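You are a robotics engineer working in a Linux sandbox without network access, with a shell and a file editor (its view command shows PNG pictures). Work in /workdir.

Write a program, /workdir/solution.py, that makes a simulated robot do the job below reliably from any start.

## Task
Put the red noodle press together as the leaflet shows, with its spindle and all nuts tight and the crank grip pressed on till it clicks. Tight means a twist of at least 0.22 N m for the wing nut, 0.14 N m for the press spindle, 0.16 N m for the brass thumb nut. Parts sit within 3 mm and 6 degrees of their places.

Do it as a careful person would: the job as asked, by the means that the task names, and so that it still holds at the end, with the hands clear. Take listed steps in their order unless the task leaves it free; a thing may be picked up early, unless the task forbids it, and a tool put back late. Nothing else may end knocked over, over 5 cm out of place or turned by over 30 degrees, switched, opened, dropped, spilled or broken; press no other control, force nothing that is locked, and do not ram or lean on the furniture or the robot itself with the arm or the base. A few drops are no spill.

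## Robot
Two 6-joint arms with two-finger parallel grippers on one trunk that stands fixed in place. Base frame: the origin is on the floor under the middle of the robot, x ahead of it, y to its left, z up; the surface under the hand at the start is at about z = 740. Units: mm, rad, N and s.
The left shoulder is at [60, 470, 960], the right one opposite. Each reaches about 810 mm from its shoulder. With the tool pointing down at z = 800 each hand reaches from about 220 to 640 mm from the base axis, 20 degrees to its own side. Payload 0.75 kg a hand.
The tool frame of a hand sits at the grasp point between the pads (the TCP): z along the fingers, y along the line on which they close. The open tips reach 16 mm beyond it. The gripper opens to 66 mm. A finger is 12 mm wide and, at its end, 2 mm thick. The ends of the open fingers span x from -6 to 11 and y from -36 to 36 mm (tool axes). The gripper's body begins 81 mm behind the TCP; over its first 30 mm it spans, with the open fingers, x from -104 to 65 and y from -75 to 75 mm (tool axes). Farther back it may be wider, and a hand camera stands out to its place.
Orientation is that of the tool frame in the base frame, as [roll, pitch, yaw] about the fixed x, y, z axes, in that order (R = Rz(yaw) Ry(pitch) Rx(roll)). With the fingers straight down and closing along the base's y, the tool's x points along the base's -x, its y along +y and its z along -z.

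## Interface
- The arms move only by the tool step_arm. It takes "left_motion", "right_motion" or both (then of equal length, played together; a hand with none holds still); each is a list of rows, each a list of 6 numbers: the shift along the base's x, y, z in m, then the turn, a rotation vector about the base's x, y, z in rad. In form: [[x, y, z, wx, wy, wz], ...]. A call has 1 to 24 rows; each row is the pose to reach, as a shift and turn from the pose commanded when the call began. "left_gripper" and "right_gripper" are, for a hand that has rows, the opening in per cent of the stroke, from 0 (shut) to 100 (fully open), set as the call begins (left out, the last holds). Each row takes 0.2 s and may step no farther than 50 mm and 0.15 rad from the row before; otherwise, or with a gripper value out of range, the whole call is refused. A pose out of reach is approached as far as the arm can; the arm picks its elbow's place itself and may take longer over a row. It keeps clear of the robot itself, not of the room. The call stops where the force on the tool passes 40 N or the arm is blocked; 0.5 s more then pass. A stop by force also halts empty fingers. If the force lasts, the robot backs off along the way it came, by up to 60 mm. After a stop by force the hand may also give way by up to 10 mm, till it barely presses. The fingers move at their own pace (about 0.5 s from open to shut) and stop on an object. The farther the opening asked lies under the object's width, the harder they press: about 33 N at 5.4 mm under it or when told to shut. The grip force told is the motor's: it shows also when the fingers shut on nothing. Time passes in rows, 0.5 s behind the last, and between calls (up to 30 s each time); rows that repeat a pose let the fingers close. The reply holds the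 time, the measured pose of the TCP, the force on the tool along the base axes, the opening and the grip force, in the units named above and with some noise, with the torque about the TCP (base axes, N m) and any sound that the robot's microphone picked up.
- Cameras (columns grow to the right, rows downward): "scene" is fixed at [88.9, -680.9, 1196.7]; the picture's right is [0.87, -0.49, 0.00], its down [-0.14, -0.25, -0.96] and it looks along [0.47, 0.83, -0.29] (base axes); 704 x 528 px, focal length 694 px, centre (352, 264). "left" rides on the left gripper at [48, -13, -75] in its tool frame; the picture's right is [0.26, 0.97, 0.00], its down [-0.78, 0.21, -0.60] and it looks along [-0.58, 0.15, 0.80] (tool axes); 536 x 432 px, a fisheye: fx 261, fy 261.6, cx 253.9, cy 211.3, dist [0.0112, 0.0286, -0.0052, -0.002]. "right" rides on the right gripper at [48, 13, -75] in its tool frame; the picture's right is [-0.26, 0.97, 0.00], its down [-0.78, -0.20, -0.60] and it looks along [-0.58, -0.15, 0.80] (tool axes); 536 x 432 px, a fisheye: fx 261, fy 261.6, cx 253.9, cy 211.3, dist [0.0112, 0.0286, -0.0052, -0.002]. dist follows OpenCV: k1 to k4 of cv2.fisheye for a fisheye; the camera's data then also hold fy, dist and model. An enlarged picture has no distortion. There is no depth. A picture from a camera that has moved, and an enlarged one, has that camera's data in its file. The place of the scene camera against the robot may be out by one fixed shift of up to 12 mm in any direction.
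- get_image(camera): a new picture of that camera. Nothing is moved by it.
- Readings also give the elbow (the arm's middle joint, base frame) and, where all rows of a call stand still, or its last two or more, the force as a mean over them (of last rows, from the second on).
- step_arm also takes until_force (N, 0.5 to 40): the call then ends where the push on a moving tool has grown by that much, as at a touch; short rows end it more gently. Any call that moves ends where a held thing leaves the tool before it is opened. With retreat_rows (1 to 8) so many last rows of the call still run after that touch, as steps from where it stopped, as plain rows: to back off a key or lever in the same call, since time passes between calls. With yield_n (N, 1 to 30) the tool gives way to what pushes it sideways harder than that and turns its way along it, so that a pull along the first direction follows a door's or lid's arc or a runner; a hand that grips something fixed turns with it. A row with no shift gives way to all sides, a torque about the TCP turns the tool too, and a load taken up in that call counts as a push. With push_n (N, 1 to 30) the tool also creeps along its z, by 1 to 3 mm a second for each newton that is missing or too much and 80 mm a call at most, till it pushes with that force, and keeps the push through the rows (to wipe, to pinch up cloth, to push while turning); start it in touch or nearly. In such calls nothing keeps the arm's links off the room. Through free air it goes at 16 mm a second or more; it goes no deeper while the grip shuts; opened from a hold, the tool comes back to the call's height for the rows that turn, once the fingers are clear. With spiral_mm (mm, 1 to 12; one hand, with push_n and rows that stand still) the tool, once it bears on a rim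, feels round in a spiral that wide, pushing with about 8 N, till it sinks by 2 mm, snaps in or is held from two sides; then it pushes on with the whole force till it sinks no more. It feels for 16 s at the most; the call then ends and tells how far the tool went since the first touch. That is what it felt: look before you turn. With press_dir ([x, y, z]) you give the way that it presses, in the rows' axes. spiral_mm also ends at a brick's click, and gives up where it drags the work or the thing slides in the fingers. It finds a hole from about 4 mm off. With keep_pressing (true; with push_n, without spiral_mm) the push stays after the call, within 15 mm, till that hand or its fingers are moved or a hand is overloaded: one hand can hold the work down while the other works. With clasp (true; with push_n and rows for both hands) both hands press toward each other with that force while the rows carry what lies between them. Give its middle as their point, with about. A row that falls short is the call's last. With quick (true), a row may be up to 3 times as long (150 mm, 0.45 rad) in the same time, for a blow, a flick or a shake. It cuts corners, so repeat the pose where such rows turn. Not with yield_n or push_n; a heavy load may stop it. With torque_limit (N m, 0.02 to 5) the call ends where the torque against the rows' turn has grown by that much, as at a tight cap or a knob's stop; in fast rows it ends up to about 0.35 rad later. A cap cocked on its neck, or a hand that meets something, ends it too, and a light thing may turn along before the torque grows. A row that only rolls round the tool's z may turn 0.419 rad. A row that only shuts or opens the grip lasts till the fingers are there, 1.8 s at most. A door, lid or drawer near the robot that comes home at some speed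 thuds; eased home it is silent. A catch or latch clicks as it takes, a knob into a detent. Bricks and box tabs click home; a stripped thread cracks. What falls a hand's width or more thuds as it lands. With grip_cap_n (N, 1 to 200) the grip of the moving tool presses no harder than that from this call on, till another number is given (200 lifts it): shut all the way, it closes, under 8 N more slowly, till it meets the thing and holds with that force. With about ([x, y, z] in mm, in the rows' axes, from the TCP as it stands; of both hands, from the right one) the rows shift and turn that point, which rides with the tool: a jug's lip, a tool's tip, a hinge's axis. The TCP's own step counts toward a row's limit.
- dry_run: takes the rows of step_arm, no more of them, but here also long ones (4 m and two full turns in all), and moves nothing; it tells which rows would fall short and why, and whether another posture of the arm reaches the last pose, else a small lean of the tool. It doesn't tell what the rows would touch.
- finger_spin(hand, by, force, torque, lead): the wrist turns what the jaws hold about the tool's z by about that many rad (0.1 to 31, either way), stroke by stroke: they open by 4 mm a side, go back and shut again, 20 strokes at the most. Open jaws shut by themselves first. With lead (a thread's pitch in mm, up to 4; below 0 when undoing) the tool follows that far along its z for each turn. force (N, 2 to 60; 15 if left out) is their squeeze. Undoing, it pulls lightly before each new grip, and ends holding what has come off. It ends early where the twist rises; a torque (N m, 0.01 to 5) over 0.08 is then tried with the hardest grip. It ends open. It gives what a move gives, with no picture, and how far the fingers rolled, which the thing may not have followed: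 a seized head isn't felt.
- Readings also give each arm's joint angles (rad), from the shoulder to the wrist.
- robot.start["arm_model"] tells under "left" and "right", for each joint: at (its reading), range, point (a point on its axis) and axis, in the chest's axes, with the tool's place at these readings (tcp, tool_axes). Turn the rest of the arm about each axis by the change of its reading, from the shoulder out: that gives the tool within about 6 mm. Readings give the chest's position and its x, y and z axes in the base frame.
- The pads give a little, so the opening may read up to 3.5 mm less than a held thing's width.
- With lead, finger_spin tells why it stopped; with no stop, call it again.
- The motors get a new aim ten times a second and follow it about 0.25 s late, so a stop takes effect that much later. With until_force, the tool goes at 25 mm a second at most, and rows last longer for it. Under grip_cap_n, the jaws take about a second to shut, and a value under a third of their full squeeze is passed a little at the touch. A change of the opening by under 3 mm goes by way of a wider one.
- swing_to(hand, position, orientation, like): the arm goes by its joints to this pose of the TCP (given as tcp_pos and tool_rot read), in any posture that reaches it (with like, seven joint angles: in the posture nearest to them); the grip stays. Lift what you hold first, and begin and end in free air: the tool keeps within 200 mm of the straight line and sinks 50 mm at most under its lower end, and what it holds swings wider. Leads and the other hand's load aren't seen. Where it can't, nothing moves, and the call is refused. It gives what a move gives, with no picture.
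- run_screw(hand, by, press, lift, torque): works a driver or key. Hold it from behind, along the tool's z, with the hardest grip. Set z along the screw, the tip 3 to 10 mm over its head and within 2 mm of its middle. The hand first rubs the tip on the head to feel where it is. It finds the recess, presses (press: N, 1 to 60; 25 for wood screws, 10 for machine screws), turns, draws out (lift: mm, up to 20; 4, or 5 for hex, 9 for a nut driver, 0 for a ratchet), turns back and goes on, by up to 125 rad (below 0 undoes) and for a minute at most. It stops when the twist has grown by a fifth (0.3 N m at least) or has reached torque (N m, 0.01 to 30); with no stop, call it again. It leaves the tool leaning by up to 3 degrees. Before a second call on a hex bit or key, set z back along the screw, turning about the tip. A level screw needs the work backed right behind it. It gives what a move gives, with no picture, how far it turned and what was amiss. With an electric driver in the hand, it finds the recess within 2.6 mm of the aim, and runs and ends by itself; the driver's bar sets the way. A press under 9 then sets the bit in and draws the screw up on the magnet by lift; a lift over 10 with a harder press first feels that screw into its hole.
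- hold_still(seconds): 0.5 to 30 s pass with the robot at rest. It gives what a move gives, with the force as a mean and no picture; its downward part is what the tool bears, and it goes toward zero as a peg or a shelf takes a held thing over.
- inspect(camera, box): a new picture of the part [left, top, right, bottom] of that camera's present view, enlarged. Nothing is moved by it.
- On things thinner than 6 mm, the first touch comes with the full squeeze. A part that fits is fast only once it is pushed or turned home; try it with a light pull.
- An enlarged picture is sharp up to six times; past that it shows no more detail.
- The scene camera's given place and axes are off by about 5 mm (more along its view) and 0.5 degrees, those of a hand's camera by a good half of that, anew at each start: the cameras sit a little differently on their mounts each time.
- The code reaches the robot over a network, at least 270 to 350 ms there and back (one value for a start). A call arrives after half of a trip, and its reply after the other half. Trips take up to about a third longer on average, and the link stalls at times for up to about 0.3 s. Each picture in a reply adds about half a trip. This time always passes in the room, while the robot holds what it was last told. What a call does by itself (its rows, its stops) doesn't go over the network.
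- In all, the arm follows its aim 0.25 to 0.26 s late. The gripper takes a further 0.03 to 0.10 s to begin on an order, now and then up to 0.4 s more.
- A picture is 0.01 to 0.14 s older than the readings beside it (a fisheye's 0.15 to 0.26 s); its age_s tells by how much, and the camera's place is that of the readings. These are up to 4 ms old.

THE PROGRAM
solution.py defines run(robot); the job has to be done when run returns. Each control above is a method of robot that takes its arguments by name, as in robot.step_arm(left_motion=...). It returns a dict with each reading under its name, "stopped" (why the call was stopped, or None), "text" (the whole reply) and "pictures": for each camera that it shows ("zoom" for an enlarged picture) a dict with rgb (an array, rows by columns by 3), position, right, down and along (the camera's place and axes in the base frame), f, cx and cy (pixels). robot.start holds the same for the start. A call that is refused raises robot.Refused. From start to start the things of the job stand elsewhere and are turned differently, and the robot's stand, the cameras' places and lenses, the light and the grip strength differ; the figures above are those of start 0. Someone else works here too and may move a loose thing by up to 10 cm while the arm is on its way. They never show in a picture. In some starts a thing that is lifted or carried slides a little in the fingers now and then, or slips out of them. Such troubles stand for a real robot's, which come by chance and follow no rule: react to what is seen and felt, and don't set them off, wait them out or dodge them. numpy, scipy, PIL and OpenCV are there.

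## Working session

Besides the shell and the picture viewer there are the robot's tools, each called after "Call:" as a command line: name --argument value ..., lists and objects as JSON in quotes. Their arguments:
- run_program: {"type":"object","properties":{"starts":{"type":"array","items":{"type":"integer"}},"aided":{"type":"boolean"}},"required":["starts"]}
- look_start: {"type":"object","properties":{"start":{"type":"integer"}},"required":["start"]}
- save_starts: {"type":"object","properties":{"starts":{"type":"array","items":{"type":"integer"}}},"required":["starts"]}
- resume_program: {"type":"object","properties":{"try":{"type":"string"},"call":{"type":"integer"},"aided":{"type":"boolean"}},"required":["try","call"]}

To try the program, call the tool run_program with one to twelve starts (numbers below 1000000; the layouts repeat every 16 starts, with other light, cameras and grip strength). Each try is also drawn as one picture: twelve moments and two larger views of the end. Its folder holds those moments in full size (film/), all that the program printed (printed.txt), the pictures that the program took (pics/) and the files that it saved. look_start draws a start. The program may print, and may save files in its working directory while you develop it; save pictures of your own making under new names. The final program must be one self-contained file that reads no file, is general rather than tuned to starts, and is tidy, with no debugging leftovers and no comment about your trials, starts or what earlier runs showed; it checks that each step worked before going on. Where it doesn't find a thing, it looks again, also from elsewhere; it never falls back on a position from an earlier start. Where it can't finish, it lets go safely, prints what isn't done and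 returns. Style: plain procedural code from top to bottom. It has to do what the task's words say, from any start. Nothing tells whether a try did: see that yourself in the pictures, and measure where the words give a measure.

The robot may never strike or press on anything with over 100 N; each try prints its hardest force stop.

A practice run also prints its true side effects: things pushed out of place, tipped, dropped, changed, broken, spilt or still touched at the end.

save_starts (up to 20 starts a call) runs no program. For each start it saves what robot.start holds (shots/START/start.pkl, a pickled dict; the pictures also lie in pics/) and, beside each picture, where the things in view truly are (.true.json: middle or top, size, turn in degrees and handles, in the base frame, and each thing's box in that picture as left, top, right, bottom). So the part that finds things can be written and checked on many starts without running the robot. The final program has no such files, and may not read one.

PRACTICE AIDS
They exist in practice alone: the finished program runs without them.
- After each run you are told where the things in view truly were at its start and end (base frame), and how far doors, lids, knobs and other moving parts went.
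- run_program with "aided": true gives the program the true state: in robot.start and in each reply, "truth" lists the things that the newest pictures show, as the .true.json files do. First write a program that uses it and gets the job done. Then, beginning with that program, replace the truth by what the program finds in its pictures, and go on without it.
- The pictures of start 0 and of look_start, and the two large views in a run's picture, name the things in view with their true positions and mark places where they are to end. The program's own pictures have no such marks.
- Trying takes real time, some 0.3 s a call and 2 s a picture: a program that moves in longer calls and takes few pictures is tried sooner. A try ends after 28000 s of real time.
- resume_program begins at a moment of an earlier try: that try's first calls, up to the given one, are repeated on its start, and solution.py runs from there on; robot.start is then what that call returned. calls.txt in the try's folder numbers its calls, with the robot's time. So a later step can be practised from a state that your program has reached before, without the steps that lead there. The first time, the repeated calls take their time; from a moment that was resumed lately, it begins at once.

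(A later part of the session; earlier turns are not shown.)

```bash
cd /workdir; cat src/h_survey.py src/i_plan.py
```

```text
# ---------------------------------------------------------------- finding things on the table

def table_grid(x0, x1, y0, y1, step):
    return np.stack(np.meshgrid(np.arange(x0, x1, step), np.arange(y0, y1, step), TABLE), -1).reshape(-1, 3)


def in_sight(view, points, screens):
    pixels = project(view, points)
    seen = np.all((pixels > 10) & (pixels < np.array(view["tone"].shape[1::-1]) - 10), axis=1)
    seen[seen] = ~hidden(view["pose"][:3, 3], points[seen], view.get("fingers", []) + screens)
    return seen


def middle_of(body):
    return UP * body["bounds"].mean(0)


def table_scores(view, body, spots, turn, screens):
    """How well the body, so turned and moved to each of the spots, agrees with the view; NaN where unseen."""
    scores = np.full(len(spots), np.nan)
    cells = np.unique(spots[:, :2] // 120 @ (1, 100), return_inverse=True)[1]
    seen = in_sight(view, spots + carry(turn, middle_of(body)), screens)
    for cell in np.unique(cells[seen]):
        chosen = seen & (cells == cell)
        centre = spots[chosen].mean(0)
        points, tangents = visible_edges(view, [(body, shifted(turn, centre))], count=45)
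        if len(points) > 10:
            pixels = project(view, points + (spots[chosen] - centre)[:, None])
            shrink = int(np.clip(3.0 * view["f"] / length(centre - view["pose"][:3, 3]), 2, 8))
            scores[chosen] = edge_scores(view, pixels, image_normals(view, points, tangents)[1], shrink)
    return scores


def find_stand(job):
    """Find the stand roughly from the scene camera."""
    view = prepare(job["robot"].start["pictures"]["scene"])
    spots = table_grid(300, 760, -400, 450, 5.0)
    trials = []
    for yaw in np.arange(-30, 31, 6) * DEG:
        scores = np.nan_to_num(table_scores(view, SHAPES["stand"], spots, turning(2, yaw), []))
        trials.append((scores.max(), upright(*spots[scores.argmax()], yaw)))
    results = []
    for _, pose in sorted(trials, key=lambda trial: -trial[0])[:4]:
        motion, share, _ = locate(view, [(SHAPES["stand"], pose)], pose[:3, 3], np.diag([6, 6, 6, 0.01, 0.01, 0.05]))
        results.append((share, motion @ pose))
    share, pose = max(results, key=lambda result: result[0])
    job["things"]["stand"] = upright(*pose[:2, 3], TABLE, yaw_of(pose))
    return share


def likely_spots(views, kind, spots, screens, count):
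    """The spots where the views agree best with the thing's core."""
    best = np.zeros(len(spots))
    for yaw in np.arange(0, 90, 18) * DEG if kind == "block" else [0]:
        scores = np.array([table_scores(view, CORES[kind], spots, turning(2, yaw), screens) for view in views])
        best = np.maximum(best, np.nansum(scores, 0) / (np.isfinite(scores).sum(0) + 0.7))
    found = []
    while len(found) < count and best.max() > 0.17:
        found.append(spots[best.argmax()])
        best[length(spots - found[-1]) < 20] = 0
    return found


def best_yaw(views, body, pose, period, others=()):
    """The pose turned about its own axis so that the body agrees best with the views."""
    size = length(np.concatenate(body["edges"])[:, :2]).max()
    poses = pose @ turning(2, np.arange(0, period, min(5 / size, period / 6)))
    scores = np.zeros(len(poses))
    for view in views:
        shrink = int(np.clip(2.0 * view["f"] / length(pose[:3, 3] - view["pose"][:3, 3]), 2, 10))
        for index, trial in enumerate(poses):
            points, tangents = visible_edges(view, [(body, trial)], list(others) + view.get("fingers", []), 150)
            if len(points) > 10:
                scores[index] += edge_scores(view, *image_normals(view, points, tangents), shrink)
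    return poses[scores.argmax()]


def tint(view, body, pose, screens):
    """The thing's brightness and colour against the table round it, as logarithms."""
    reach = length(np.concatenate(body["edges"])[:, :2]).max() + 2 * middle_of(body)[2] + 10
    spots = table_grid(-reach, reach, -reach, reach, reach / 25) + pose[:3, 3] * (1, 1, 0)
    spots = spots[in_sight(view, spots, screens)]
    covered = hidden(view["pose"][:3, 3], spots, [(body, pose)])
    if not 3 < covered.sum() < len(spots):
        return np.zeros(3)
    column, row = project(view, spots).round().astype(int).T
    red, green, blue = np.log(view["tone"][row, column]).T
    colours = np.c_[green, red - green, blue - green]
    return np.median(colours[covered], 0) - np.median(colours[~covered], 0)


def pin_side(views, pose):
    """The wheel's pose, turned by quarters so that its pin lies where the views show it."""
    poses = pose @ turning(2, np.arange(4) * np.pi / 2)
    shares = [sum(fit(view, [(PIN, trial)], trial[:3, 3], np.diag([0.7] * 3 + [0] * 3)[:3],
                      view.get("fingers", []), (4, 3))[1] for view in views) for trial in poses]
    return poses[np.argmax(shares)]


def examine(views, kind, spot, screens):
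    """Fit the whole thing at the spot in the nearest views; returns how well its edges and colour fit, and its pose."""
    body, pose = SHAPES[kind], frame(spot)
    marks = np.concatenate(CORES[kind]["edges"])[::12, :3] + spot
    worth = [in_sight(view, marks, screens).mean() ** 3 * view["f"] / length(spot - view["pose"][:3, 3])
             for view in views]
    chosen = [views[index] for index in np.argsort(worth)[::-1][:3] if worth[index] > 0.3 * max(worth)]
    if not chosen:
        return 0.0, pose
    if kind in PERIODS:
        pose = best_yaw(chosen[:2], body, pose, PERIODS[kind] / (4 if kind == "wheel" else 1), screens)
    freedom = np.diag([2.5, 2.5, 1.5, 0, 0, 0.08])[[0, 1, 2, 5]]
    shares, tints, places = [], [], []
    for view in chosen:
        motion, share, _ = fit(view, [(body, pose)], spot, freedom, screens + view.get("fingers", []), (9, 5, 3))
        shares.append(share)
        tints.append(tint(view, body, motion @ pose, screens))
        places.append(np.r_[carry(motion, spot)[:2], TABLE, yaw_of(pose) + yaw_of(motion)])
    pose = upright(*np.average(places, 0, np.array(shares) ** 4 + 1e-9))
    stain = length((np.mean(tints, 0) - TINTS[kind]) * (0.3, 1, 1)) if kind in TINTS else 0
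    return ((np.mean(shares) + max(shares)) / 2 - max(stain - 0.13, 0),
            pin_side(chosen, pose) if kind == "wheel" else pose)


def search(job, names, views, spots):
    """Look for these things, all of one kind, among the free spots; those found are entered in the job."""
    kind = kind_of(names[0])
    screens = [(SHAPES[kind_of(name)], job["things"][name]) for name in ["stand"] + job["fitted"]]
    spots = spots[distance_to(bodies_of(job), spots + 4 * UP) > 7]
    found = [examine(views, kind, spot, screens) for spot in likely_spots(views, kind, spots, screens, 4 + 3 * len(names))]
    names = list(names)
    for quality, pose in sorted(found, key=lambda result: -result[0]):
        if names and quality > 0.45 and distance_to(bodies_of(job), pose[None, :3, 3] + 4 * UP)[0] > 5:
            job["things"][names.pop(0)] = pose
    if kind == "block" and "block" in job["things"] and "spindle" not in job["fitted"]:
        job["things"]["spindle"] = shifted(job["things"]["block"], 4 * UP)


def work_area(job):
    x, y = job["things"]["stand"][:2, 3]
    return table_grid(x - 310, x + 170, y - 430, y + 290, 4.0)


def missing(job, kind):
    names = [name for name in PARTS + ("block",) if kind_of(name) == kind]
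    held = [arm["load"][0] for arm in job["arms"].values() if arm["load"]]
    return [name for name in names if name not in job["things"] and name not in held]


def look_over(job, arm, elevation=1.2, swing=0.0):
    """Views of this arm's side of the table."""
    side = np.sign(arm["shoulder"][1])
    targets = carry(job["things"]["stand"], ((50, side * 165 - 20, 0), (-150, side * 200 - 20, 0), (-130, side * 50, 0)))
    views = [view_from(job, arm, target, 400, elevation, side * swing) for target in targets]
    return [view for view in views if view]


def look_behind(job, arm, elevation=0.95):
    side = np.sign(arm["shoulder"][1])
    view = view_from(job, arm, carry(job["things"]["stand"], (105, 0, 0)), 300, elevation, -side * 0.7, spread=0.42)
    return [view] if view else []


def survey(job):
    """Calibrate both arms against the stand and find the parts and what stands near them."""
    if find_stand(job) < 0.5:
        raise Setback("the stand isn't in the scene camera's view")
    views = []
    for arm in job["arms"].values():
        side = np.sign(arm["shoulder"][1])
        for distance, elevation, swing, roll in ((420, 0.8, 0, 0), (330, 0.55, 0.6, 0.3), (330, 0.7, -0.6, -0.3),
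                                                 (340, 1.0, 0.2, -0.3), (380, 0.6, -0.2, 0.3)):
            if sum(sighting[0] == arm["hand"] for sighting in job["sightings"]) < 3:
                view = view_from(job, arm, carry(job["things"]["stand"], (0, 0, 90)), distance, elevation,
                                 side * swing, side * roll, 0.45)
                views += [view] if view and sight_stand(job, arm, view) else []
        views += look_over(job, arm)
        sight_fingers(job, arm)
    views = [place_view(job["arms"][view["hand"]], view) for view in views]
    for kind in SEARCH_ORDER:
        search(job, missing(job, kind), views, work_area(job))
    search(job, ["tub %d" % number for number in range(6)], views, work_area(job))
    if all(name in job["things"] for name in PARTS):
        job["headroom"] = 40
    else:
        search_again(job)


def search_again(job):
    """Look for whatever is missing from other sides."""
    for elevation, swing in ((1.05, 0.6), (1.0, -0.5), (0.8, 0.2)):
        for arm in job["arms"].values():
            if any(missing(job, kind) for kind in SEARCH_ORDER):
                views = look_behind(job, arm, elevation - 0.1) + look_over(job, arm, elevation, swing)
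                for kind in SEARCH_ORDER:
                    if missing(job, kind):
                        search(job, missing(job, kind), views, work_area(job))


def find_again(job, name, spot):
    """Look for a part that isn't where it was: first round that spot, then all over the table."""
    job["things"].pop(name, None)
    spots, views = work_area(job), []
    arm = min(job["arms"].values(), key=lambda arm: length(arm["shoulder"] - spot))
    for elevation, swing in ((1.2, 0.0), (0.95, 0.6), (0.95, -0.6)):
        views += filter(None, [view_from(job, arm, spot * (1, 1, 0) + TABLE * UP, 330, elevation, swing)])
        if len(views) > 1:
            search(job, [name], views, spots[length((spots - spot)[:, :2]) < 150])
        if name in job["things"]:
            return
    search_again(job)


# ---------------------------------------------------------------- choosing grips
# A grip is an azimuth in the part's frame and a tilt of the fingers from straight down.

AZIMUTHS = np.arange(36) * 10 * DEG
TILTS = np.array([0, 10, 20, 28, 35, 42, 48, 55, 63]) * DEG
# Where the fingertips' lowest corner goes, the width held, the opening before, and the handiest tilt.
GRIPS = {
    "sieve": ((-68, 0, 3), 13.6, 32, 0.3),
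    "die": ((0, 0, 18.3), 41.6, 56, 0.55),
    "ring": ((0, 0, 1.2), 54, 66, 0.5),
    "barrel": ((0, 0, 45), 52, 66, 0.7),
    "piston": ((0, 0, 23), 42, 56, 0.6),
    "cross head": ((0, 0, 3), 30, 46, 0.5),
    "wing nut": ((0, 0, 2.5), 16, 30, 0.6),
    "spindle": ((0, 0, 87), 28, 44, 0.8),
    "wheel": ((0, 0, 11.5), 26, 40, 0.65),
    "thumb nut": ((0, 0, 7), 27, 41, 0.7),
    "crank grip": ((0, 0, 13), 16, 30, 0.7),
}
# The grips that a part's shape allows, and the turns of it that its seat allows, in steps of the azimuths.
GRIP_SIDES = {"sieve": [0], "cross head": [9, 27], "wing nut": [35, 0, 1, 17, 18, 19]}
SEAT_TURNS = {"sieve": [0], "cross head": [0, 18], "wheel": [0, 9, 18, 27]}
SCREWED = ("wing nut", "spindle", "thumb nut")


def grip_pose(kind, azimuth, tilt):
    """The tool's pose in the part's frame, with the pads over its axis."""
    turn = heading(azimuth, tilt)
    beyond = 5 * np.sin(tilt) - 5.6 * np.cos(tilt)
    ahead = np.stack(np.broadcast_arrays(beyond * np.cos(azimuth), beyond * np.sin(azimuth), 0), -1)
    return shifted(turn, GRIPS[kind][0] + ahead - turn[..., :3, :3] @ (TIP + (5.6, 0, 0)))


def drawn_back(poses, share=1.0):
    """The tool, drawn back from a grip so that its camera has the part in full view."""
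    return shifted(poses, share * (15 * UP - 45 * poses[..., :3, 2]))


def way_costs(job, arm, ways, opening, bodies, costs=0.0):
    """Add what it costs to go through each list of poses: infinity where the arm can't or would touch something."""
    joints = joints_for(arm, np.stack(ways))
    able = in_range(joints).all(0) & (abs(np.diff(joints, axis=0)).max((0, -1), initial=0) < 1.2) & np.isfinite(costs)
    room = np.where(able, 24.0, 0)
    for stop in joints:
        able = room > 2
        if able.any():
            room[able] = np.minimum(room[able], clearance(job, arm, stop[able], opening, bodies))
    return np.maximum(costs, np.where(room > 2, strain(joints).max(0) + 6 / np.maximum(room - 1, 1), np.inf))


def lift_for(name):
    return 58 if name == "spindle" else 30


def table_costs(job, arm, name, pose, sides=None):
    """The cost of each grip (azimuth, tilt) for taking the part up from this pose, or putting it down there."""
    kind, others = kind_of(name), bodies_of(job, [name])
    sides = GRIP_SIDES.get(kind, range(36)) if sides is None else sides
    grips = pose @ grip_pose(kind, AZIMUTHS[sides, None], TILTS)
    costs = np.full((36, len(TILTS)), np.inf)
    costs[sides] = way_costs(job, arm, [drawn_back(grips, share) for share in (0, 0.3, 0.6, 1)], GRIPS[kind][2],
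                             others + [(SHAPES[kind], pose)])
    costs[sides] = way_costs(job, arm, [shifted(grips, lift_for(name) * UP)], GRIPS[kind][1], others, costs[sides])
    return costs


def seat_of(job, name):
    """The part's pose on the finished press, before any turn about its own axis."""
    mate, spot, _ = SEATS[name]
    pose = job["things"][mate]
    return upright(*carry(pose, spot), yaw_of(pose))


def stroke_room(costs):
    """For each azimuth, by how many steps the hand can turn clockwise from there."""
    able = np.isfinite(costs)
    return np.cumprod([np.roll(able, steps, 0) for steps in range(16)], 0).sum(0) - 1


def seat_costs(job, arm, name):
    """The cost of each grip, told in the seat's frame, for bringing the part to its seat and leaving it there."""
    kind, bodies, width = kind_of(name), bodies_of(job, [name]), GRIPS[kind_of(name)][1]
    grips = seat_of(job, name) @ grip_pose(kind, AZIMUTHS[:, None], TILTS)
    above = shifted(grips, (26 if name == "sieve" else SEATS[name][2] + 12) * UP)
    costs = way_costs(job, arm, [grips, drawn_back(grips, 0.5), drawn_back(grips)], min(width + 9, STROKE), bodies)
    if kind in SCREWED:
        costs = costs + 0.25 * (10 - np.minimum(stroke_room(costs), 10))
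    back = above[..., :3, 0] * (1, 1, 0)
    sideways = [-job["things"]["stand"][:3, 0]] + [back / length(back)[..., None]] * (name != "sieve")
    costs = np.min([way_costs(job, arm, [shifted(above, far * way) for far in (0, 20, 45, 80)], width, bodies, costs)
                    for way in sideways], 0)
    return costs + 1.5 * (TILTS - GRIPS[kind][3]) ** 2


def best_match(taking, leaving, turns):
    """The cheapest (cost, azimuth, tilt, turn) that both takes a part up and leaves it, so turned."""
    totals = np.stack([taking + np.roll(leaving, -turn, 0) for turn in turns], -1)
    side, tilt, turn = np.unravel_index(totals.argmin(), totals.shape)
    return totals.min(), AZIMUTHS[side], TILTS[tilt], AZIMUTHS[turns[turn]]


def free_places(job, name):
    """Poses among the parts on the table in which this one can be put down for a moment, the roomiest first."""
    kind, stand, others = kind_of(name), job["things"]["stand"], bodies_of(job, [name])
    spots = carry(stand, table_grid(-240, -80, -190, 200, 20.0) - TABLE * UP)
    room = np.min([distance_to(others, spots + z * UP) for z in (5, 60)], 0)
    liking, places = np.minimum(room, 80) - 0.05 * length(spots - spots.mean(0)), []
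    for _ in range(14):
        spot = spots[liking.argmax()]
        liking[length(spots - spot) < 45] = -np.inf
        for yaw in np.array([-40, 40, 0, -80, 80]) * DEG if kind in GRIP_SIDES else [0]:
            pose = upright(*spot, yaw - AZIMUTHS[GRIP_SIDES.get(kind, [0])[0]] * (kind != "wing nut"))
            rim = rim_of(kind, pose)
            if distance_to(others, rim).min() > 12 and carry(inverse(stand), rim)[:, 0].min() > -280:
                places.append(pose)
    return places


def plan_move(job, name):
    """How to bring the part to its seat: (arm, azimuth, tilt, its pose when let go, whether that is the seat)."""
    kind, arms, pose = kind_of(name), list(job["arms"].values()), job["things"][name]
    seat, turns = seat_of(job, name), SEAT_TURNS.get(kind, range(36))
    leaving = [seat_costs(job, arm, name) for arm in arms]

    def direct(start):
        return min((best_match(table_costs(job, arm, name, start), costs, turns) + (index,)
                    for index, (arm, costs) in enumerate(zip(arms, leaving))), key=lambda match: match[0])

    cost, azimuth, tilt, turn, index = direct(pose)
    best = (cost, arms[index], azimuth, tilt, seat @ turning(2, turn), True)
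    sides = [0, 18] if name == "sieve" else None
    taking = [table_costs(job, arm, name, pose, sides) + 0.5 * TILTS for arm in arms]
    least = np.min(leaving) + np.min(taking) + 2.5
    for stop in free_places(job, name) if name != "spindle" else []:
        if best[0] <= least + 0.5:
            break
        onward = direct(stop)[0] + 1.5
        for arm, costs in zip(arms, taking) if onward < best[0] else ():
            cost, azimuth, tilt, turn = best_match(costs, table_costs(job, arm, name, stop, sides),
                                                   [0] if kind in GRIP_SIDES else range(36))
            if cost + onward < best[0]:
                best = (cost + onward, arm, azimuth, tilt, stop @ turning(2, turn), False)
    if np.isinf(best[0]):
        raise Setback("no grip can bring the %s to its seat" % kind)
    job["cost"] = best[0]
    return best[1:]
```

```bash
cd /workdir; cat src/j_handle.py src/m_job.py devsrc/harness.py devsrc/m2.py dev.py build.sh /tmp/t2.py
```

```text
# ---------------------------------------------------------------- taking parts and putting them in place

def freedom_of(kind, pose, shift, lean, spin):
    """Rows of freedom for a part: shifts along the base axes, leans and, unless it is round, its spin."""
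    rows = np.zeros((6, 6))
    rows[:3, :3], rows[3:, 3:] = np.diag(np.ones(3) * shift), (pose[:3, :3] * (lean, lean, spin * (kind in PERIODS))).T
    return rows[rows.any(1)]


def sight_part(job, arm, name):
    """Find a part on the table from close by; False if it isn't where it was."""
    kind, pose = kind_of(name), job["things"][name]
    view = photograph(job, arm, rim_of(kind, pose), 28)
    screens = view["fingers"] + [body for body in bodies_of(job, [name]) if length((body[1] - pose)[:3, 3]) < 150]
    pivot = carry(pose, GRIPS[kind][0])
    freedom = freedom_of(kind, pose, (3, 3, 1.2), 0.03 if kind == "spindle" else 0.003, 0.1)
    motion, share, _ = locate(view, [(SHAPES[kind], pose)], pivot, freedom, screens, 4)
    if share > 0.42:
        job["things"][name] = motion @ pose
    return share > 0.42


def set_grip(job, arm, opening):
    go(job, arm, [], opening, wait=1)


def holding(arm, kind):
    return -5 < arm["opening"] - GRIPS[kind][1] < 3


def levelled(pose, point):
    """The pose set upright about the given point of its own."""
    turn = turning(2, yaw_of(pose))
    return shifted(turn, carry(pose, point) - carry(turn, point))


def take(job, arm, name, azimuth, tilt):
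    """Pick the part up from the table with this grip."""
    kind = kind_of(name)
    spot, _, opening, _ = GRIPS[kind]
    grip = grip_pose(kind, azimuth, tilt)
    travel(job, arm, drawn_back(levelled(job["things"][name], spot) @ grip), opening)
    if not sight_part(job, arm, name):
        find_again(job, name, job["things"][name][:3, 3])
        raise Setback("the %s was no longer where it had been" % kind)
    goal = levelled(job["things"][name], spot) @ grip
    glide(job, arm, drawn_back(goal, 0.3), 8.0)
    glide(job, arm, drawn_back(goal, 0.12), 4.0)
    settle(job, arm, goal, 0.9)
    held = inverse(tool_now(arm)) @ job["things"][name]
    set_grip(job, arm, 0)
    if not holding(arm, kind):
        raise Setback("the fingers closed to %.0f mm on the %s" % (arm["opening"], kind))
    held[1, 3] -= carry(held, spot)[1]
    del job["things"][name]
    arm["load"] = (name, held)
    glide(job, arm, shifted(goal, lift_for(name) * UP), 8.0)


def press_bodies(job):
    return [(SHAPES[kind_of(name)], job["things"][name]) for name in ["stand"] + job["fitted"]]


def sight_load(job, arm, view):
    """Find how the held part sits in the fingers."""
    name, held = arm["load"]
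    kind, tool = kind_of(name), tool_now(arm)
    pose, pivot = tool @ held, carry(tool, TIP - 4 * UP)
    for doubt in (1, 4):
        rows = np.diag([0.8 * doubt, 0.5, 0.8 * doubt, 0.012, 0.025 * doubt, 0.012])
        freedom = np.c_[rows[:, :3] @ tool[:3, :3].T, rows[:, 3:] @ tool[:3, :3].T]
        if kind in ("wing nut", "spindle", "wheel", "thumb nut"):
            freedom = np.r_[freedom, [np.r_[0, 0, 0, 0.05 * pose[:3, 2]]]]
        motion, share, _ = locate(view, [(SHAPES[kind], pose)], pivot, freedom, view["fingers"])
        if share > 0.5:
            arm["load"] = (name, inverse(tool) @ motion @ pose)
            return
    raise Setback("the %s isn't seen in the fingers" % kind)


def sight_press(job, arm, view, pivot, screens):
    """The small motion that takes the press from where it is thought to be to where this view shows it."""
    motion, share, _ = locate(view, press_bodies(job), pivot, np.diag([2.0] * 3 + [0.005] * 3), view["fingers"] + screens)
    return motion if share > 0.4 else np.eye(4)


def aim_load(job, arm, seat):
    """Look at the held part and the press together; returns the tool's pose that puts the part in its seat."""
    name = arm["load"][0]
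    kind, mouth = kind_of(name), seat[:3, 3] + SEATS[name][2] * UP
    points = np.r_[rim_of(kind, tool_now(arm) @ arm["load"][1]), ball_points(mouth, 42)]
    view = photograph(job, arm, points, 5)
    sight_load(job, arm, view)
    motion = sight_press(job, arm, view, mouth, [(SHAPES[kind], tool_now(arm) @ arm["load"][1])])
    return motion @ seat @ inverse(arm["load"][1])


def height_above(arm, goal):
    origin = arm["load"][1][:3, 3]
    return (carry(tool_now(arm), origin) - carry(goal, origin))[2]


def lower(job, arm, goal, start, end):
    """Lower the held part from one height above its seat to another; returns by how much it stays behind."""
    top = shifted(goal, start * UP)
    go(job, arm, straight(arm, top, shifted(goal, end * UP), 3.0), since=joints_for(arm, top))
    return height_above(arm, goal) - end


def feel_round(job, arm, goal, height, radius):
    """Circle with a light push, so that the part drops in where it fits; returns by how much it stays behind."""
    angles = np.linspace(0, 4 * np.pi, 22)
    circling = radius * np.sin(np.linspace(0, np.pi, 22))[:, None] ** 0.5 * np.c_[np.cos(angles), np.sin(angles), 0 * angles]
    path = joints_for(arm, shifted(goal, np.nan_to_num(circling) + height * UP))
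    go(job, arm, path, since=path[0])
    return height_above(arm, goal) - height


def insert(job, arm, goal, depth, end=-1.0):
    """Let the held part down into its seat; False if it comes to rest on the way."""
    glide(job, arm, shifted(goal, (depth + 7) * UP), 4.0)
    settle(job, arm, shifted(goal, (depth + 3) * UP), 0.6, arm["load"][1][:3, 3])
    heights = np.r_[depth + 3, np.linspace(depth - 4, end, int((depth - end + 8) / 12) + 1)]
    for start, stop in zip(heights, heights[1:]):
        allowed = 2.0 + max(-stop, 0)
        behind = lower(job, arm, goal, start, stop)
        for radius in (1.5, 3.0):
            if behind > allowed:
                behind = feel_round(job, arm, goal, stop, radius)
        if behind > allowed:
            return False
    return True


def let_go(job, arm):
    """Open the fingers and draw the hand back."""
    name, held = arm["load"]
    job["things"][name], arm["load"] = tool_now(arm) @ held, None
    set_grip(job, arm, min(GRIPS[kind_of(name)][1] + 9, STROKE))
    glide(job, arm, drawn_back(tool_now(arm)), 8.0)


def put_down(job, arm, pose):
    """Set the held part down on the table."""
    name = arm["load"][0]
    travel(job, arm, shifted(pose @ inverse(arm["load"][1]), 30 * UP))
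    sight_load(job, arm, photograph(job, arm, rim_of(kind_of(name), tool_now(arm) @ arm["load"][1])))
    goal = pose @ inverse(arm["load"][1])
    settle(job, arm, shifted(goal, 5 * UP), 1.0, arm["load"][1][:3, 3])
    lower(job, arm, goal, 5, -1.5)
    let_go(job, arm)
    job["things"][name] = upright(*job["things"][name][:2, 3], TABLE, yaw_of(job["things"][name]))


def sight_seated(job, arm, name):
    """Look at a part that was left on the press; returns its shift from its seat and its lean."""
    kind, pose = kind_of(name), job["things"].pop(name)
    view = photograph(job, arm, np.r_[rim_of(kind, pose), ball_points(pose[:3, 3], 55)], 5)
    motion = sight_press(job, arm, view, pose[:3, 3], [(SHAPES[kind], pose)])
    screens = view["fingers"] + [(body, motion @ place) for body, place in press_bodies(job)]
    change, share, _ = locate(view, [(SHAPES[kind], pose)], pose[:3, 3], freedom_of(kind, pose, (1, 1, 2), 0.02, 0.05), screens)
    job["things"][name] = inverse(motion) @ change @ pose
    return (job["things"][name] - seat_of(job, name))[:3, 3], lean_of(job["things"][name]), share


def slide_in(job, arm, seat):
    """Bring the held sieve in under the platform and slide it home between the rails."""
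    ahead, loose = seat[:3, 0], bodies_of(job, ["stand"])
    starts = [far for far in (80, 60, 40) if distance_to(loose, rim_of("sieve", seat) - far * ahead + 26 * UP).min() > 5]
    travel(job, arm, shifted(seat @ inverse(arm["load"][1]), 26 * UP - max(starts, default=20) * ahead))
    goal = aim_load(job, arm, seat)
    slide = max([far for far in (40, 25, 12) if distance_to(loose, rim_of("sieve", seat) - far * ahead).min() > 5], default=0)
    settle(job, arm, shifted(goal, 11 * UP - slide * ahead), 0.7, arm["load"][1][:3, 3])
    glide(job, arm, shifted(goal, 2.5 * UP - slide * ahead), 4.0)
    settle(job, arm, shifted(goal, 2 * UP), 0.9, arm["load"][1][:3, 3], 3)
    lower(job, arm, goal, 2, -1)


def fit_part(job, arm, seat):
    """Bring the held part over its seat and let it down into it."""
    name = arm["load"][0]
    depth = SEATS[name][2]
    if name == "sieve":
        return slide_in(job, arm, seat)
    travel(job, arm, shifted(seat @ inverse(arm["load"][1]), (depth + 14) * UP))
    for _ in range(3):
        goal = aim_load(job, arm, seat)
        if insert(job, arm, goal, depth):
            return
        glide(job, arm, shifted(goal, (depth + 8) * UP), 5.0)
    raise Setback("the %s doesn't go into its seat" % kind_of(name))


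# ---------------------------------------------------------------- the job

def bring(job, name):
    """Take the part up, by way of a handier place if need be; returns the arm and the pose to give it."""
    for _ in range(3):
        arm, azimuth, tilt, pose, final = plan_move(job, name)
        take(job, arm, name, azimuth, tilt)
        if final:
            return arm, pose
        put_down(job, arm, pose)
    raise Setback("the %s can't be brought into a good grip" % kind_of(name))


def add_part(job, name):
    arm, pose = bring(job, name)
    fit_part(job, arm, pose)
    let_go(job, arm)
    sight_seated(job, arm, name)
    job["fitted"].append(name)


def recover(job, name):
    """After a setback, free the hands and find the part again."""
    for arm in job["arms"].values():
        if arm["load"] and not holding(arm, kind_of(name)):
            spot, arm["load"] = (tool_now(arm) @ arm["load"][1])[:3, 3], None
            glide(job, arm, drawn_back(tool_now(arm)))
            find_again(job, name, spot)




# ================================================================ DEV HARNESS
import pickle, time, traceback, os
np.set_printoptions(suppress=True, linewidth=220, precision=2)
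DEV = {"calls": 0, "views": [], "clock": 0, "shots": 0, "truth": None, "readings": [], "overlay": True}
def log(*a):
    with open("log.txt", "a") as f: print("%4d %6.1f" % (DEV["calls"], DEV["clock"]), *a, file=f)
class Tap:
    def __init__(self, robot): self.robot, self.start, self.Refused = robot, robot.start, robot.Refused
    def __getattr__(self, name):
        def call(**k):
            DEV["calls"] += 1
            r = getattr(self.robot, name)(**k)
            DEV["clock"] = r.get("clock", DEV["clock"])
            if r.get("truth"): DEV["truth"] = r["truth"]
            if name not in ("inspect", "get_image", "dry_run"):
                DEV["readings"].append((DEV["calls"], name, k, {a: b for a, b in r.items() if a not in ("pictures", "truth")}))
                if r.get("stopped"): log("STOPPED", r["stopped"])
                for key in r:
                    if "sound" in key or "hear" in key: log("SOUND", key, r[key])
            return r
        return call
def overlay(view, bodies, others=(), label="", before=None):
    im = np.ascontiguousarray((255 * (view["rgb"][:, :, ::-1] / 255.) ** 0.8).astype(np.uint8))
    s = 1.5
    im = cv2.resize(im, None, fx=s, fy=s, interpolation=cv2.INTER_CUBIC)
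    for bs, col, n in ((before, (0, 0, 255), 150), (bodies, (0, 255, 0), 350)):
        if bs:
            P, T = visible_edges(view, bs, others, count=n)
            for u in (project(view, P) + 0.5) * s - 0.5: cv2.circle(im, tuple(int(round(a * 4)) for a in u), 3, col, -1, cv2.LINE_AA, 2)
    cv2.putText(im, "%d %s" % (view.get("call", 0), label), (5, 22), 0, 0.7, (255, 255, 0), 2)
    os.makedirs("fits", exist_ok=True)
    DEV["shots"] += 1
    cv2.imwrite("fits/%04d_%03d.jpg" % (view.get("call", 0), DEV["shots"] % 1000), im, [1, 85])
_prepare = prepare
def prepare(picture):
    view = _prepare(picture); view["call"] = DEV["calls"]; DEV["views"].append(view)
    for old in DEV["views"][:-1]:
        pass
    return view
def slim(view): return {k: v for k, v in view.items() if k not in ("rgb", "tone") and not isinstance(k, tuple)}
_locate = locate
def locate(view, bodies, pivot, freedom, others=(), *a, **k):
    result = _locate(view, bodies, pivot, freedom, others, *a, **k)
    if DEV["overlay"]:
        m = result[0]
        overlay(view, [(b, m @ p) for b, p in bodies], others, "%.2f %s %s" % (result[1], (carry(m, pivot) - pivot).round(1), (rotation_vector(m) * 1000).round()), bodies)
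    return result
def dump(job, name):
    DEV["views"][:] = [slim(v) for v in DEV["views"]]
    state = {k: v for k, v in job.items() if k not in ("robot", "views")}
    pickle.dump({"job": state, "calls": DEV["calls"]}, open("job_%s.pkl" % name, "wb"))
    pickle.dump({"views": DEV["views"], "readings": DEV["readings"]}, open("trace.pkl", "wb"))
    log("== saved", name, "at call", DEV["calls"])
def restore(robot, path):
    saved = pickle.load(open(path, "rb"))
    job = saved["job"]; job["robot"] = robot; DEV["calls"] = saved["calls"]
    return job
def guarded(main):
    def run(robot):
        DEV["truth"] = robot.start.get("truth")
        try: main(Tap(robot))
        except Exception:
            log(traceback.format_exc()); print(traceback.format_exc()[-150:])
        pickle.dump({"views": [slim(v) for v in DEV["views"]], "readings": DEV["readings"]}, open("trace.pkl", "wb"))
    return run

def spy(name, show):
    inner = globals()[name]
    def outer(*a, **k):
        result = inner(*a, **k)
        try: log(" ", name, show(result, *a, **k))
        except Exception as e: log("spy error", name, repr(e))
        return result
    globals()[name] = outer
def r1(x): return np.round(np.asarray(x, float), 1).tolist()
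def pose6(p): return "%s %s" % (r1(p[:3, 3]), r1(rotation_vector(p) / DEG))
spy("settle", lambda r, job, arm, pose, within, *a: "miss %.2f/%.1f F%s" % (r, within, r1(arm["force"])))
spy("lower", lambda r, job, arm, goal, a, b: "%.1f>%.1f behind %.1f side %s F%s" % (a, b, r, r1((tool_now(arm) @ arm["load"][1] - goal @ arm["load"][1])[:2, 3]), r1(arm["force"])))
spy("feel_round", lambda r, job, arm, goal, a, b: "r%.1f behind %.1f side %s F%s" % (b, r, r1((tool_now(arm) @ arm["load"][1] - goal @ arm["load"][1])[:2, 3]), r1(arm["force"])))
spy("set_grip", lambda r, job, arm, o: "%s -> %s" % (o, arm["opening"]))
spy("sight_seated", lambda r, job, arm, name: "%s %s lean %.1f share %.2f" % (name, r1(r[0]), r[1] / DEG, r[2]))
spy("plan_move", lambda r, job, name: "%s %s az %.0f tilt %.0f to %s %s" % (name, r[0]["hand"], (yaw_of(job["things"][name]) + r[1]) / DEG, r[2] / DEG, pose6(r[3]), r[4]))
_locate2 = locate
def locate(view, bodies, pivot, *a, **k):
    import sys
    r = _locate2(view, bodies, pivot, *a, **k)
    log("    fit in", sys._getframe(1).f_code.co_name, "%.2f" % r[1], r1(carry(r[0], pivot) - pivot), r1(rotation_vector(r[0]) / DEG), "sd", r1(np.sqrt(np.diag(r[2]))[:3]))
    return r
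def show_truth(word):
    for t in DEV["truth"] or []:
        if word in t["name"]: log("    TRUTH", t["name"], t["centre"], t["yaw"], t["tilt"], t["foot_top_z"])
def main(robot):
    job = start_job(robot)
    survey(job)
    log({k: r1(np.r_[p[:2, 3], yaw_of(p) / DEG]) for k, p in job["things"].items()})
    dump(job, "survey")
    for name in PARTS[:6]:
        for attempt in range(5):
            try:
                add_part(job, name); break
            except Setback as e:
                log("SETBACK", e); recover(job, name)
        else: return
        show_truth(kind_of(name))
        dump(job, name.replace(" ", ""))
run = guarded(main)
import pickle,glob,json,sys,time
for f in sorted(glob.glob('/workdir/src/[a-y]_*.py')): exec(compile(open(f).read(),f,'exec'))
np.set_printoptions(suppress=True,linewidth=200,precision=2)
def draw(view,bodies,others=(),im=None,col=(0,255,0),scale=2,gamma=0.8):
    if im is None: im=cv2.resize((255*(view['rgb'][:,:,::-1]/255.)**gamma).astype(np.uint8),None,fx=scale,fy=scale,interpolation=cv2.INTER_CUBIC)
    if bodies:
        P,T=visible_edges(view,bodies,others,count=700)
        for u in (project(view,P)+0.5)*scale-0.5: cv2.circle(im,tuple(int(round(a*4)) for a in u),3,col,-1,cv2.LINE_AA,2)
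    return im
def sheet(ims,cols,path='/tmp/a.png',width=1600):
    h=max(i.shape[0] for i in ims); w=max(i.shape[1] for i in ims); W=np.zeros((h*((len(ims)+cols-1)//cols),w*cols,3),np.uint8)
    for k,i in enumerate(ims): W[k//cols*h:k//cols*h+i.shape[0],k%cols*w:k%cols*w+i.shape[1]]=i
    if W.shape[1]>width: W=cv2.resize(W,None,fx=width/W.shape[1],fy=width/W.shape[1],interpolation=cv2.INTER_AREA)
    cv2.imwrite(path,W)
def loadpic(p):
    c=json.load(open(p[:-4]+'.json')); c={k:(np.array(v) if isinstance(v,list) else v) for k,v in c.items()}; c['rgb']=cv2.imread(p)[:,:,::-1].copy(); return prepare(c)
def load_views(run):
    t=pickle.load(open(run+'/trace.pkl','rb')); files=[f for f in sorted(glob.glob(run+'/pics/*.png'),key=lambda f:int(f.split('/')[-1].split('_')[0])) if '/000_' not in f]
    vs=[v for v in t['views'] if v['call']>0 and not (abs(v['f']-694)<25 and 'hand' not in v and v['cx']==352)]
    assert len(vs)==len(files),(len(vs),len(files))
    out=[]
    for v,f in zip(vs,files):
        v=dict(v); v['rgb']=cv2.imread(f)[:,:,::-1].copy(); v['tone']=cv2.GaussianBlur(v['rgb'].astype(np.float32)+25,(0,0),0.9); v['file']=f; out.append(v)
    return out
def load_job(run,name): return pickle.load(open(run+'/job_%s.pkl'%name,'rb'))['job']
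def truth_of(start):
    T={}
    for f in glob.glob('/workdir/shots/%d/pics/*.true.json'%(start%16)):
        for t in json.load(open(f))['things']: T[(t['name'],tuple(t['centre']))]=t
    out={}
    for t in T.values():
        k=[k for k in ('sieve','noodle die','ring','barrel','piston','cross head','wing nut','spindle','wheel','thumb nut','crank grip','tub') if k in t['name']]
        if not k: continue
        k=k[0].replace('noodle ',''); out.setdefault(k,[]).append(t)
    return out
def true_job(start):
    job=load_job('/workdir/runs/008_start17','cal'); tr=truth_of(start); T=job['things']={}
    for arm in job['arms'].values(): arm['offsets']=np.zeros(6)
    sp=tr['spindle'][0]['centre']; T['stand']=upright(sp[0]+60.5,sp[1]+195.2,TABLE); T['block']=upright(sp[0],sp[1],TABLE)
    for k,l in tr.items():
        for i,t in enumerate(l):
            if k=='tub': continue
            yaw=(t['yaw']+(90 if k in('sieve','cross head') else 0))*DEG
            T[k+(' %d'%(i+1) if k=='wing nut' else '')]=upright(*t['centre'][:2],TABLE+4*(k=='spindle'),yaw)@frame((26.5*(k=='sieve'),0,0))
    for i,(x,y) in enumerate([(x,y) for x in(-180,-85,10) for y in (-304,-392)]): T['tub %d'%i]=T['stand']@frame((x,y,0))
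    job['headroom']=40
    return job
#!/bin/bash
# ./build.sh            -> final solution.py
# ./build.sh devmain.py -> solution.py with the logging harness and that main
cd /workdir
if [ -z "$1" ]; then cat src/[a-y]_*.py > solution.py; else cat src/[a-y]_*.py devsrc/harness.py "$1" > solution.py; fi
python3 -c "import ast;ast.parse(open('solution.py').read())" && wc -l solution.py
exec(open('/workdir/dev.py').read())
for s in map(int,sys.argv[1:]):
    job=true_job(s); job['fitted']=[]; t=time.time(); txt=''
    for name in PARTS:
        txt+=' | '+name[:2]+name[-1]
        for k in range(3):
            try: arm,az,ti,pose,final=plan_move(job,name)
            except Setback: txt+=' FAIL'; job['things'][name]=seat_of(job,name); break
            txt+=' %s%.0f/%.0f:%.1f'%(arm['hand'][0],wrap(yaw_of(pose)+az)/DEG,ti/DEG,job['cost']); job['things'][name]=pose
            if final: break
        job['fitted'].append(name)
    print(s,'%.0fs'%(time.time()-t),txt,flush=True)
```

```bash
cd /workdir; cut -c1-220 runs/013_start1/log.txt | head -120; ls runs/013_start1 runs/013_start1/fits
```

```text
   0    0.0     fit in find_stand 0.61 [-0.8, -3.8, 6.0] [0.3, 0.4, -0.3] sd [1.2, 4.3, 2.1]
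   0    0.0     fit in find_stand 0.59 [-4.4, -3.5, 3.4] [0.4, 0.3, -5.8] sd [1.2, 4.4, 2.2]
   0    0.0     fit in find_stand 0.60 [1.1, -7.1, 2.8] [0.5, 0.4, 5.5] sd [1.2, 4.4, 2.2]
   0    0.0     fit in find_stand 0.49 [-5.4, 0.1, 0.2] [0.6, 0.0, -6.2] sd [1.3, 4.5, 2.2]
   3    9.1     fit in sight_stand 0.70 [-0.1, -3.6, -6.2] [3.7, -0.6, -0.3] sd [1.1, 1.0, 0.9]
   5   12.6     fit in sight_stand 0.69 [-2.6, 0.9, 3.1] [-0.8, -0.5, -0.3] sd [0.8, 0.6, 0.7]
   7   17.3     fit in sight_stand 0.67 [-0.0, -0.0, 0.8] [0.1, 0.2, -0.0] sd [0.4, 0.6, 0.5]
  14   26.5     fit in sight_fingers 0.90 [-3.4, 1.6, 0.5] [-0.1, 0.0, 0.1] sd [0.1, 0.1, 0.3]
  17   35.6     fit in sight_stand 0.69 [-6.1, 6.1, 3.0] [0.8, -0.6, -0.2] sd [1.1, 0.9, 0.9]
  19   39.7     fit in sight_stand 0.71 [-1.0, -0.5, 0.9] [-0.3, 0.4, -0.1] sd [0.8, 0.7, 0.7]
  21   44.8     fit in sight_stand 0.64 [0.3, -0.2, -0.9] [0.0, -0.1, -0.0] sd [0.4, 0.6, 0.5]
  28   54.7     fit in sight_fingers 0.88 [-2.0, -2.3, -0.5] [0.1, 0.1, -0.1] sd [0.1, 0.1, 0.3]
  28   54.7 {'stand': [513.6, -30.9, -0.7], 'sieve': [338.8, -33.7, 85.1], 'wheel': [577.4, -216.8, -122.5], 'cross head': [340.6, 198.1, 90.0], 'ring': [253.2, 121.6, -0.0], 'die': [429.5, 63.4, -0.0], 'piston': [625.1,
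  28   54.7 == saved survey at call 28
  28   54.7   plan_move sieve right az 85 tilt 10 to [513.6, -30.9, 748.0] [0.0, 0.0, -0.7] True
  30   85.9     fit in sight_part 0.67 [1.8, 1.4, -0.2] [0.0, 0.0, 1.3] sd [0.1, 0.2, 0.4]
  37   95.5   settle miss 1.07/0.9 F[4.0, 3.8, -2.7]
  38   96.8   set_grip 0 -> 12.9
  41  103.9     fit in sight_load 0.61 [-0.2, 0.3, 0.0] [-0.3, -0.1, -0.2] sd [0.2, 0.1, 0.3]
  41  103.9     fit in sight_press 0.74 [0.3, 0.8, 0.9] [0.0, 0.1, 0.0] sd [1.8, 0.6, 0.7]
  47  112.1   settle miss 2.07/0.7 F[-2.1, -0.9, -3.4]
  51  117.5   settle miss 1.05/0.9 F[-4.9, -6.5, 2.0]
  52  118.8   lower 2.0>-1.0 behind 2.4 side [1.7, 1.0] F[-3.4, -4.5, 1.9]
  53  120.0   set_grip 22.6 -> 22.8
  55  122.5     fit in sight_press 0.69 [0.9, 0.2, 1.4] [0.1, 0.1, -0.1] sd [0.2, 0.2, 0.4]
  55  122.5     fit in sight_seated 0.59 [-0.1, -0.8, -2.0] [-0.1, 0.1, 0.0] sd [0.4, 0.2, 0.4]
  55  122.5   sight_seated sieve [0.9, 0.8, -1.2] lean 0.2 share 0.59
  55  122.5     TRUTH blue catch sieve [484.0, -22.0, 756.0] -90.0 0 [748.0, 765.0]
  55  122.5 == saved sieve at call 55
  55  122.5   plan_move die right az 20 tilt 42 to [513.6, -30.9, 806.0] [0.0, 0.0, -20.7] True
  57  126.3     fit in sight_part 0.61 [1.1, 0.4, 1.4] [-0.0, 0.1, 0.0] sd [0.2, 0.1, 0.1]
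  62  133.9   settle miss 0.51/0.9 F[0.4, 0.3, 1.7]
  63  135.6   set_grip 0 -> 40.5
  66  141.1     fit in sight_load 0.19 [0.7, 0.1, -0.5] [-0.4, -0.5, -0.0] sd [0.3, 0.1, 0.2]
  66  141.1     fit in sight_load 0.63 [0.9, 0.1, -4.6] [-0.1, 0.9, -0.0] sd [0.1, 0.1, 0.1]
  66  141.1     fit in sight_press 0.60 [1.0, -0.8, 0.4] [-0.2, -0.1, -0.0] sd [0.3, 0.2, 0.3]
  68  144.2   settle miss 0.59/0.6 F[0.1, 0.8, 0.7]
  69  145.7   lower 9.0>2.0 behind -0.7 side [-0.2, -0.7] F[-3.3, -2.9, 1.1]
  70  146.9   lower 2.0>-1.0 behind 1.2 side [0.1, -0.7] F[-3.5, -4.7, 3.1]
  71  149.0   set_grip 50.6 -> 50.7
  73  151.4     fit in sight_press 0.55 [0.4, -0.5, 1.4] [-0.0, 0.2, 0.1] sd [0.2, 0.1, 0.2]
  73  151.4     fit in sight_seated 0.63 [-0.3, 0.2, 0.5] [0.1, 0.2, -0.0] sd [0.3, 0.1, 0.2]
  73  151.4   sight_seated die [0.5, -0.8, -0.2] lean 0.1 share 0.63
  73  151.4     TRUTH brass noodle die [511.0, -24.0, 820.0] 8.0 0 [806.0, 834.0]
  73  151.4 == saved die at call 73
  73  151.4   plan_move ring right az 120 tilt 42 to [514.0, -31.7, 821.8] [-0.0, -0.0, -120.8] True
  76  159.5     fit in sight_part 0.58 [2.3, 1.7, 1.4] [0.1, 0.1, 0.0] sd [0.1, 0.2, 0.1]
  79  165.1   settle miss 0.68/0.9 F[-5.1, -8.6, 4.1]
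  80  166.8   set_grip 0 -> 51.0
  84  179.3     fit in sight_load 0.58 [-0.6, 0.4, 0.1] [-1.9, 0.7, -0.0] sd [0.2, 0.1, 0.1]
  84  179.3     fit in sight_press 0.61 [0.6, -0.6, 0.8] [-0.0, 0.2, 0.1] sd [0.2, 0.1, 0.2]
  87  183.7   settle miss 0.67/0.6 F[1.9, 4.1, 0.7]
  88  185.1   lower 15.0>8.0 behind 0.2 side [0.2, 0.0] F[1.8, 0.8, 2.7]
  89  186.8   lower 8.0>-1.0 behind 1.6 side [0.4, 0.6] F[0.6, 1.8, 3.6]
  90  188.0   set_grip 63 -> 63.2
  92  190.5     fit in sight_press 0.63 [0.6, -0.5, 1.0] [-0.1, 0.1, 0.0] sd [0.2, 0.1, 0.2]
  92  190.5     fit in sight_seated 0.62 [-0.4, -0.1, -0.2] [-0.0, -0.4, -0.0] sd [0.3, 0.1, 0.2]
  92  190.5   sight_seated ring [0.0, 0.4, 0.2] lean 0.4 share 0.62
  92  190.5     TRUTH orange sealing ring [511.0, -24.0, 825.0] 104.0 0 [822.0, 829.0]
  92  190.5 == saved ring at call 92
  92  190.5   plan_move barrel left az 20 tilt 63 to [514.0, -31.7, 828.6] [-0.0, -0.0, -100.8] True
  95  203.1     fit in sight_part 0.64 [-0.3, 0.2, 0.8] [-0.0, -0.1, 0.0] sd [0.2, 0.1, 0.0]
 100  210.3   settle miss 0.65/0.9 F[3.4, -2.8, -1.9]
 101  212.1   set_grip 0 -> 51.3
 102  213.7 SETBACK there is no clear way for the hand
 102  213.7 Traceback (most recent call last):
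  File "solution.py", line 1517, in run
    try: main(Tap(robot))
         ~~~~^^^^^^^^^^^^
  File "solution.py", line 1556, in main
    add_part(job, name); break
    ~~~~~~~~^^^^^^^^^^^
  File "solution.py", line 1439, in add_part
    arm, pose = bring(job, name)
                ~~~~~^^^^^^^^^^^
  File "solution.py", line 1430, in bring
    arm, azimuth, tilt, pose, final = plan_move(job, name)
                                      ~~~~~~~~~^^^^^^^^^^^
  File "solution.py", line 1526, in outer
    result = inner(*a, **k)
  File "solution.py", line 1204, in plan_move
    kind, arms, pose = kind_of(name), list(job["arms"].values()), job["things"][name]
                                                                  ~~~~~~~~~~~~~^^^^^^
KeyError: 'barrel'

runs/013_start1:
calls.txt
film
film.png
fits
job_die.pkl
job_ring.pkl
job_sieve.pkl
job_survey.pkl
log.txt
pics
printed.txt
solution.py
trace.pkl

runs/013_start1/fits:
0000_001.jpg
0000_002.jpg
0000_003.jpg
0000_004.jpg
0003_005.jpg
0005_006.jpg
0007_007.jpg
0014_008.jpg
0017_009.jpg
0019_010.jpg
0021_011.jpg
0028_012.jpg
0030_013.jpg
0041_014.jpg
0041_015.jpg
0055_016.jpg
0055_017.jpg
0057_018.jpg
0066_019.jpg
0066_020.jpg
0066_021.jpg
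0073_022.jpg
0073_023.jpg
0076_024.jpg
0084_025.jpg
0084_026.jpg
0092_027.jpg
0092_028.jpg
0095_029.jpg
```

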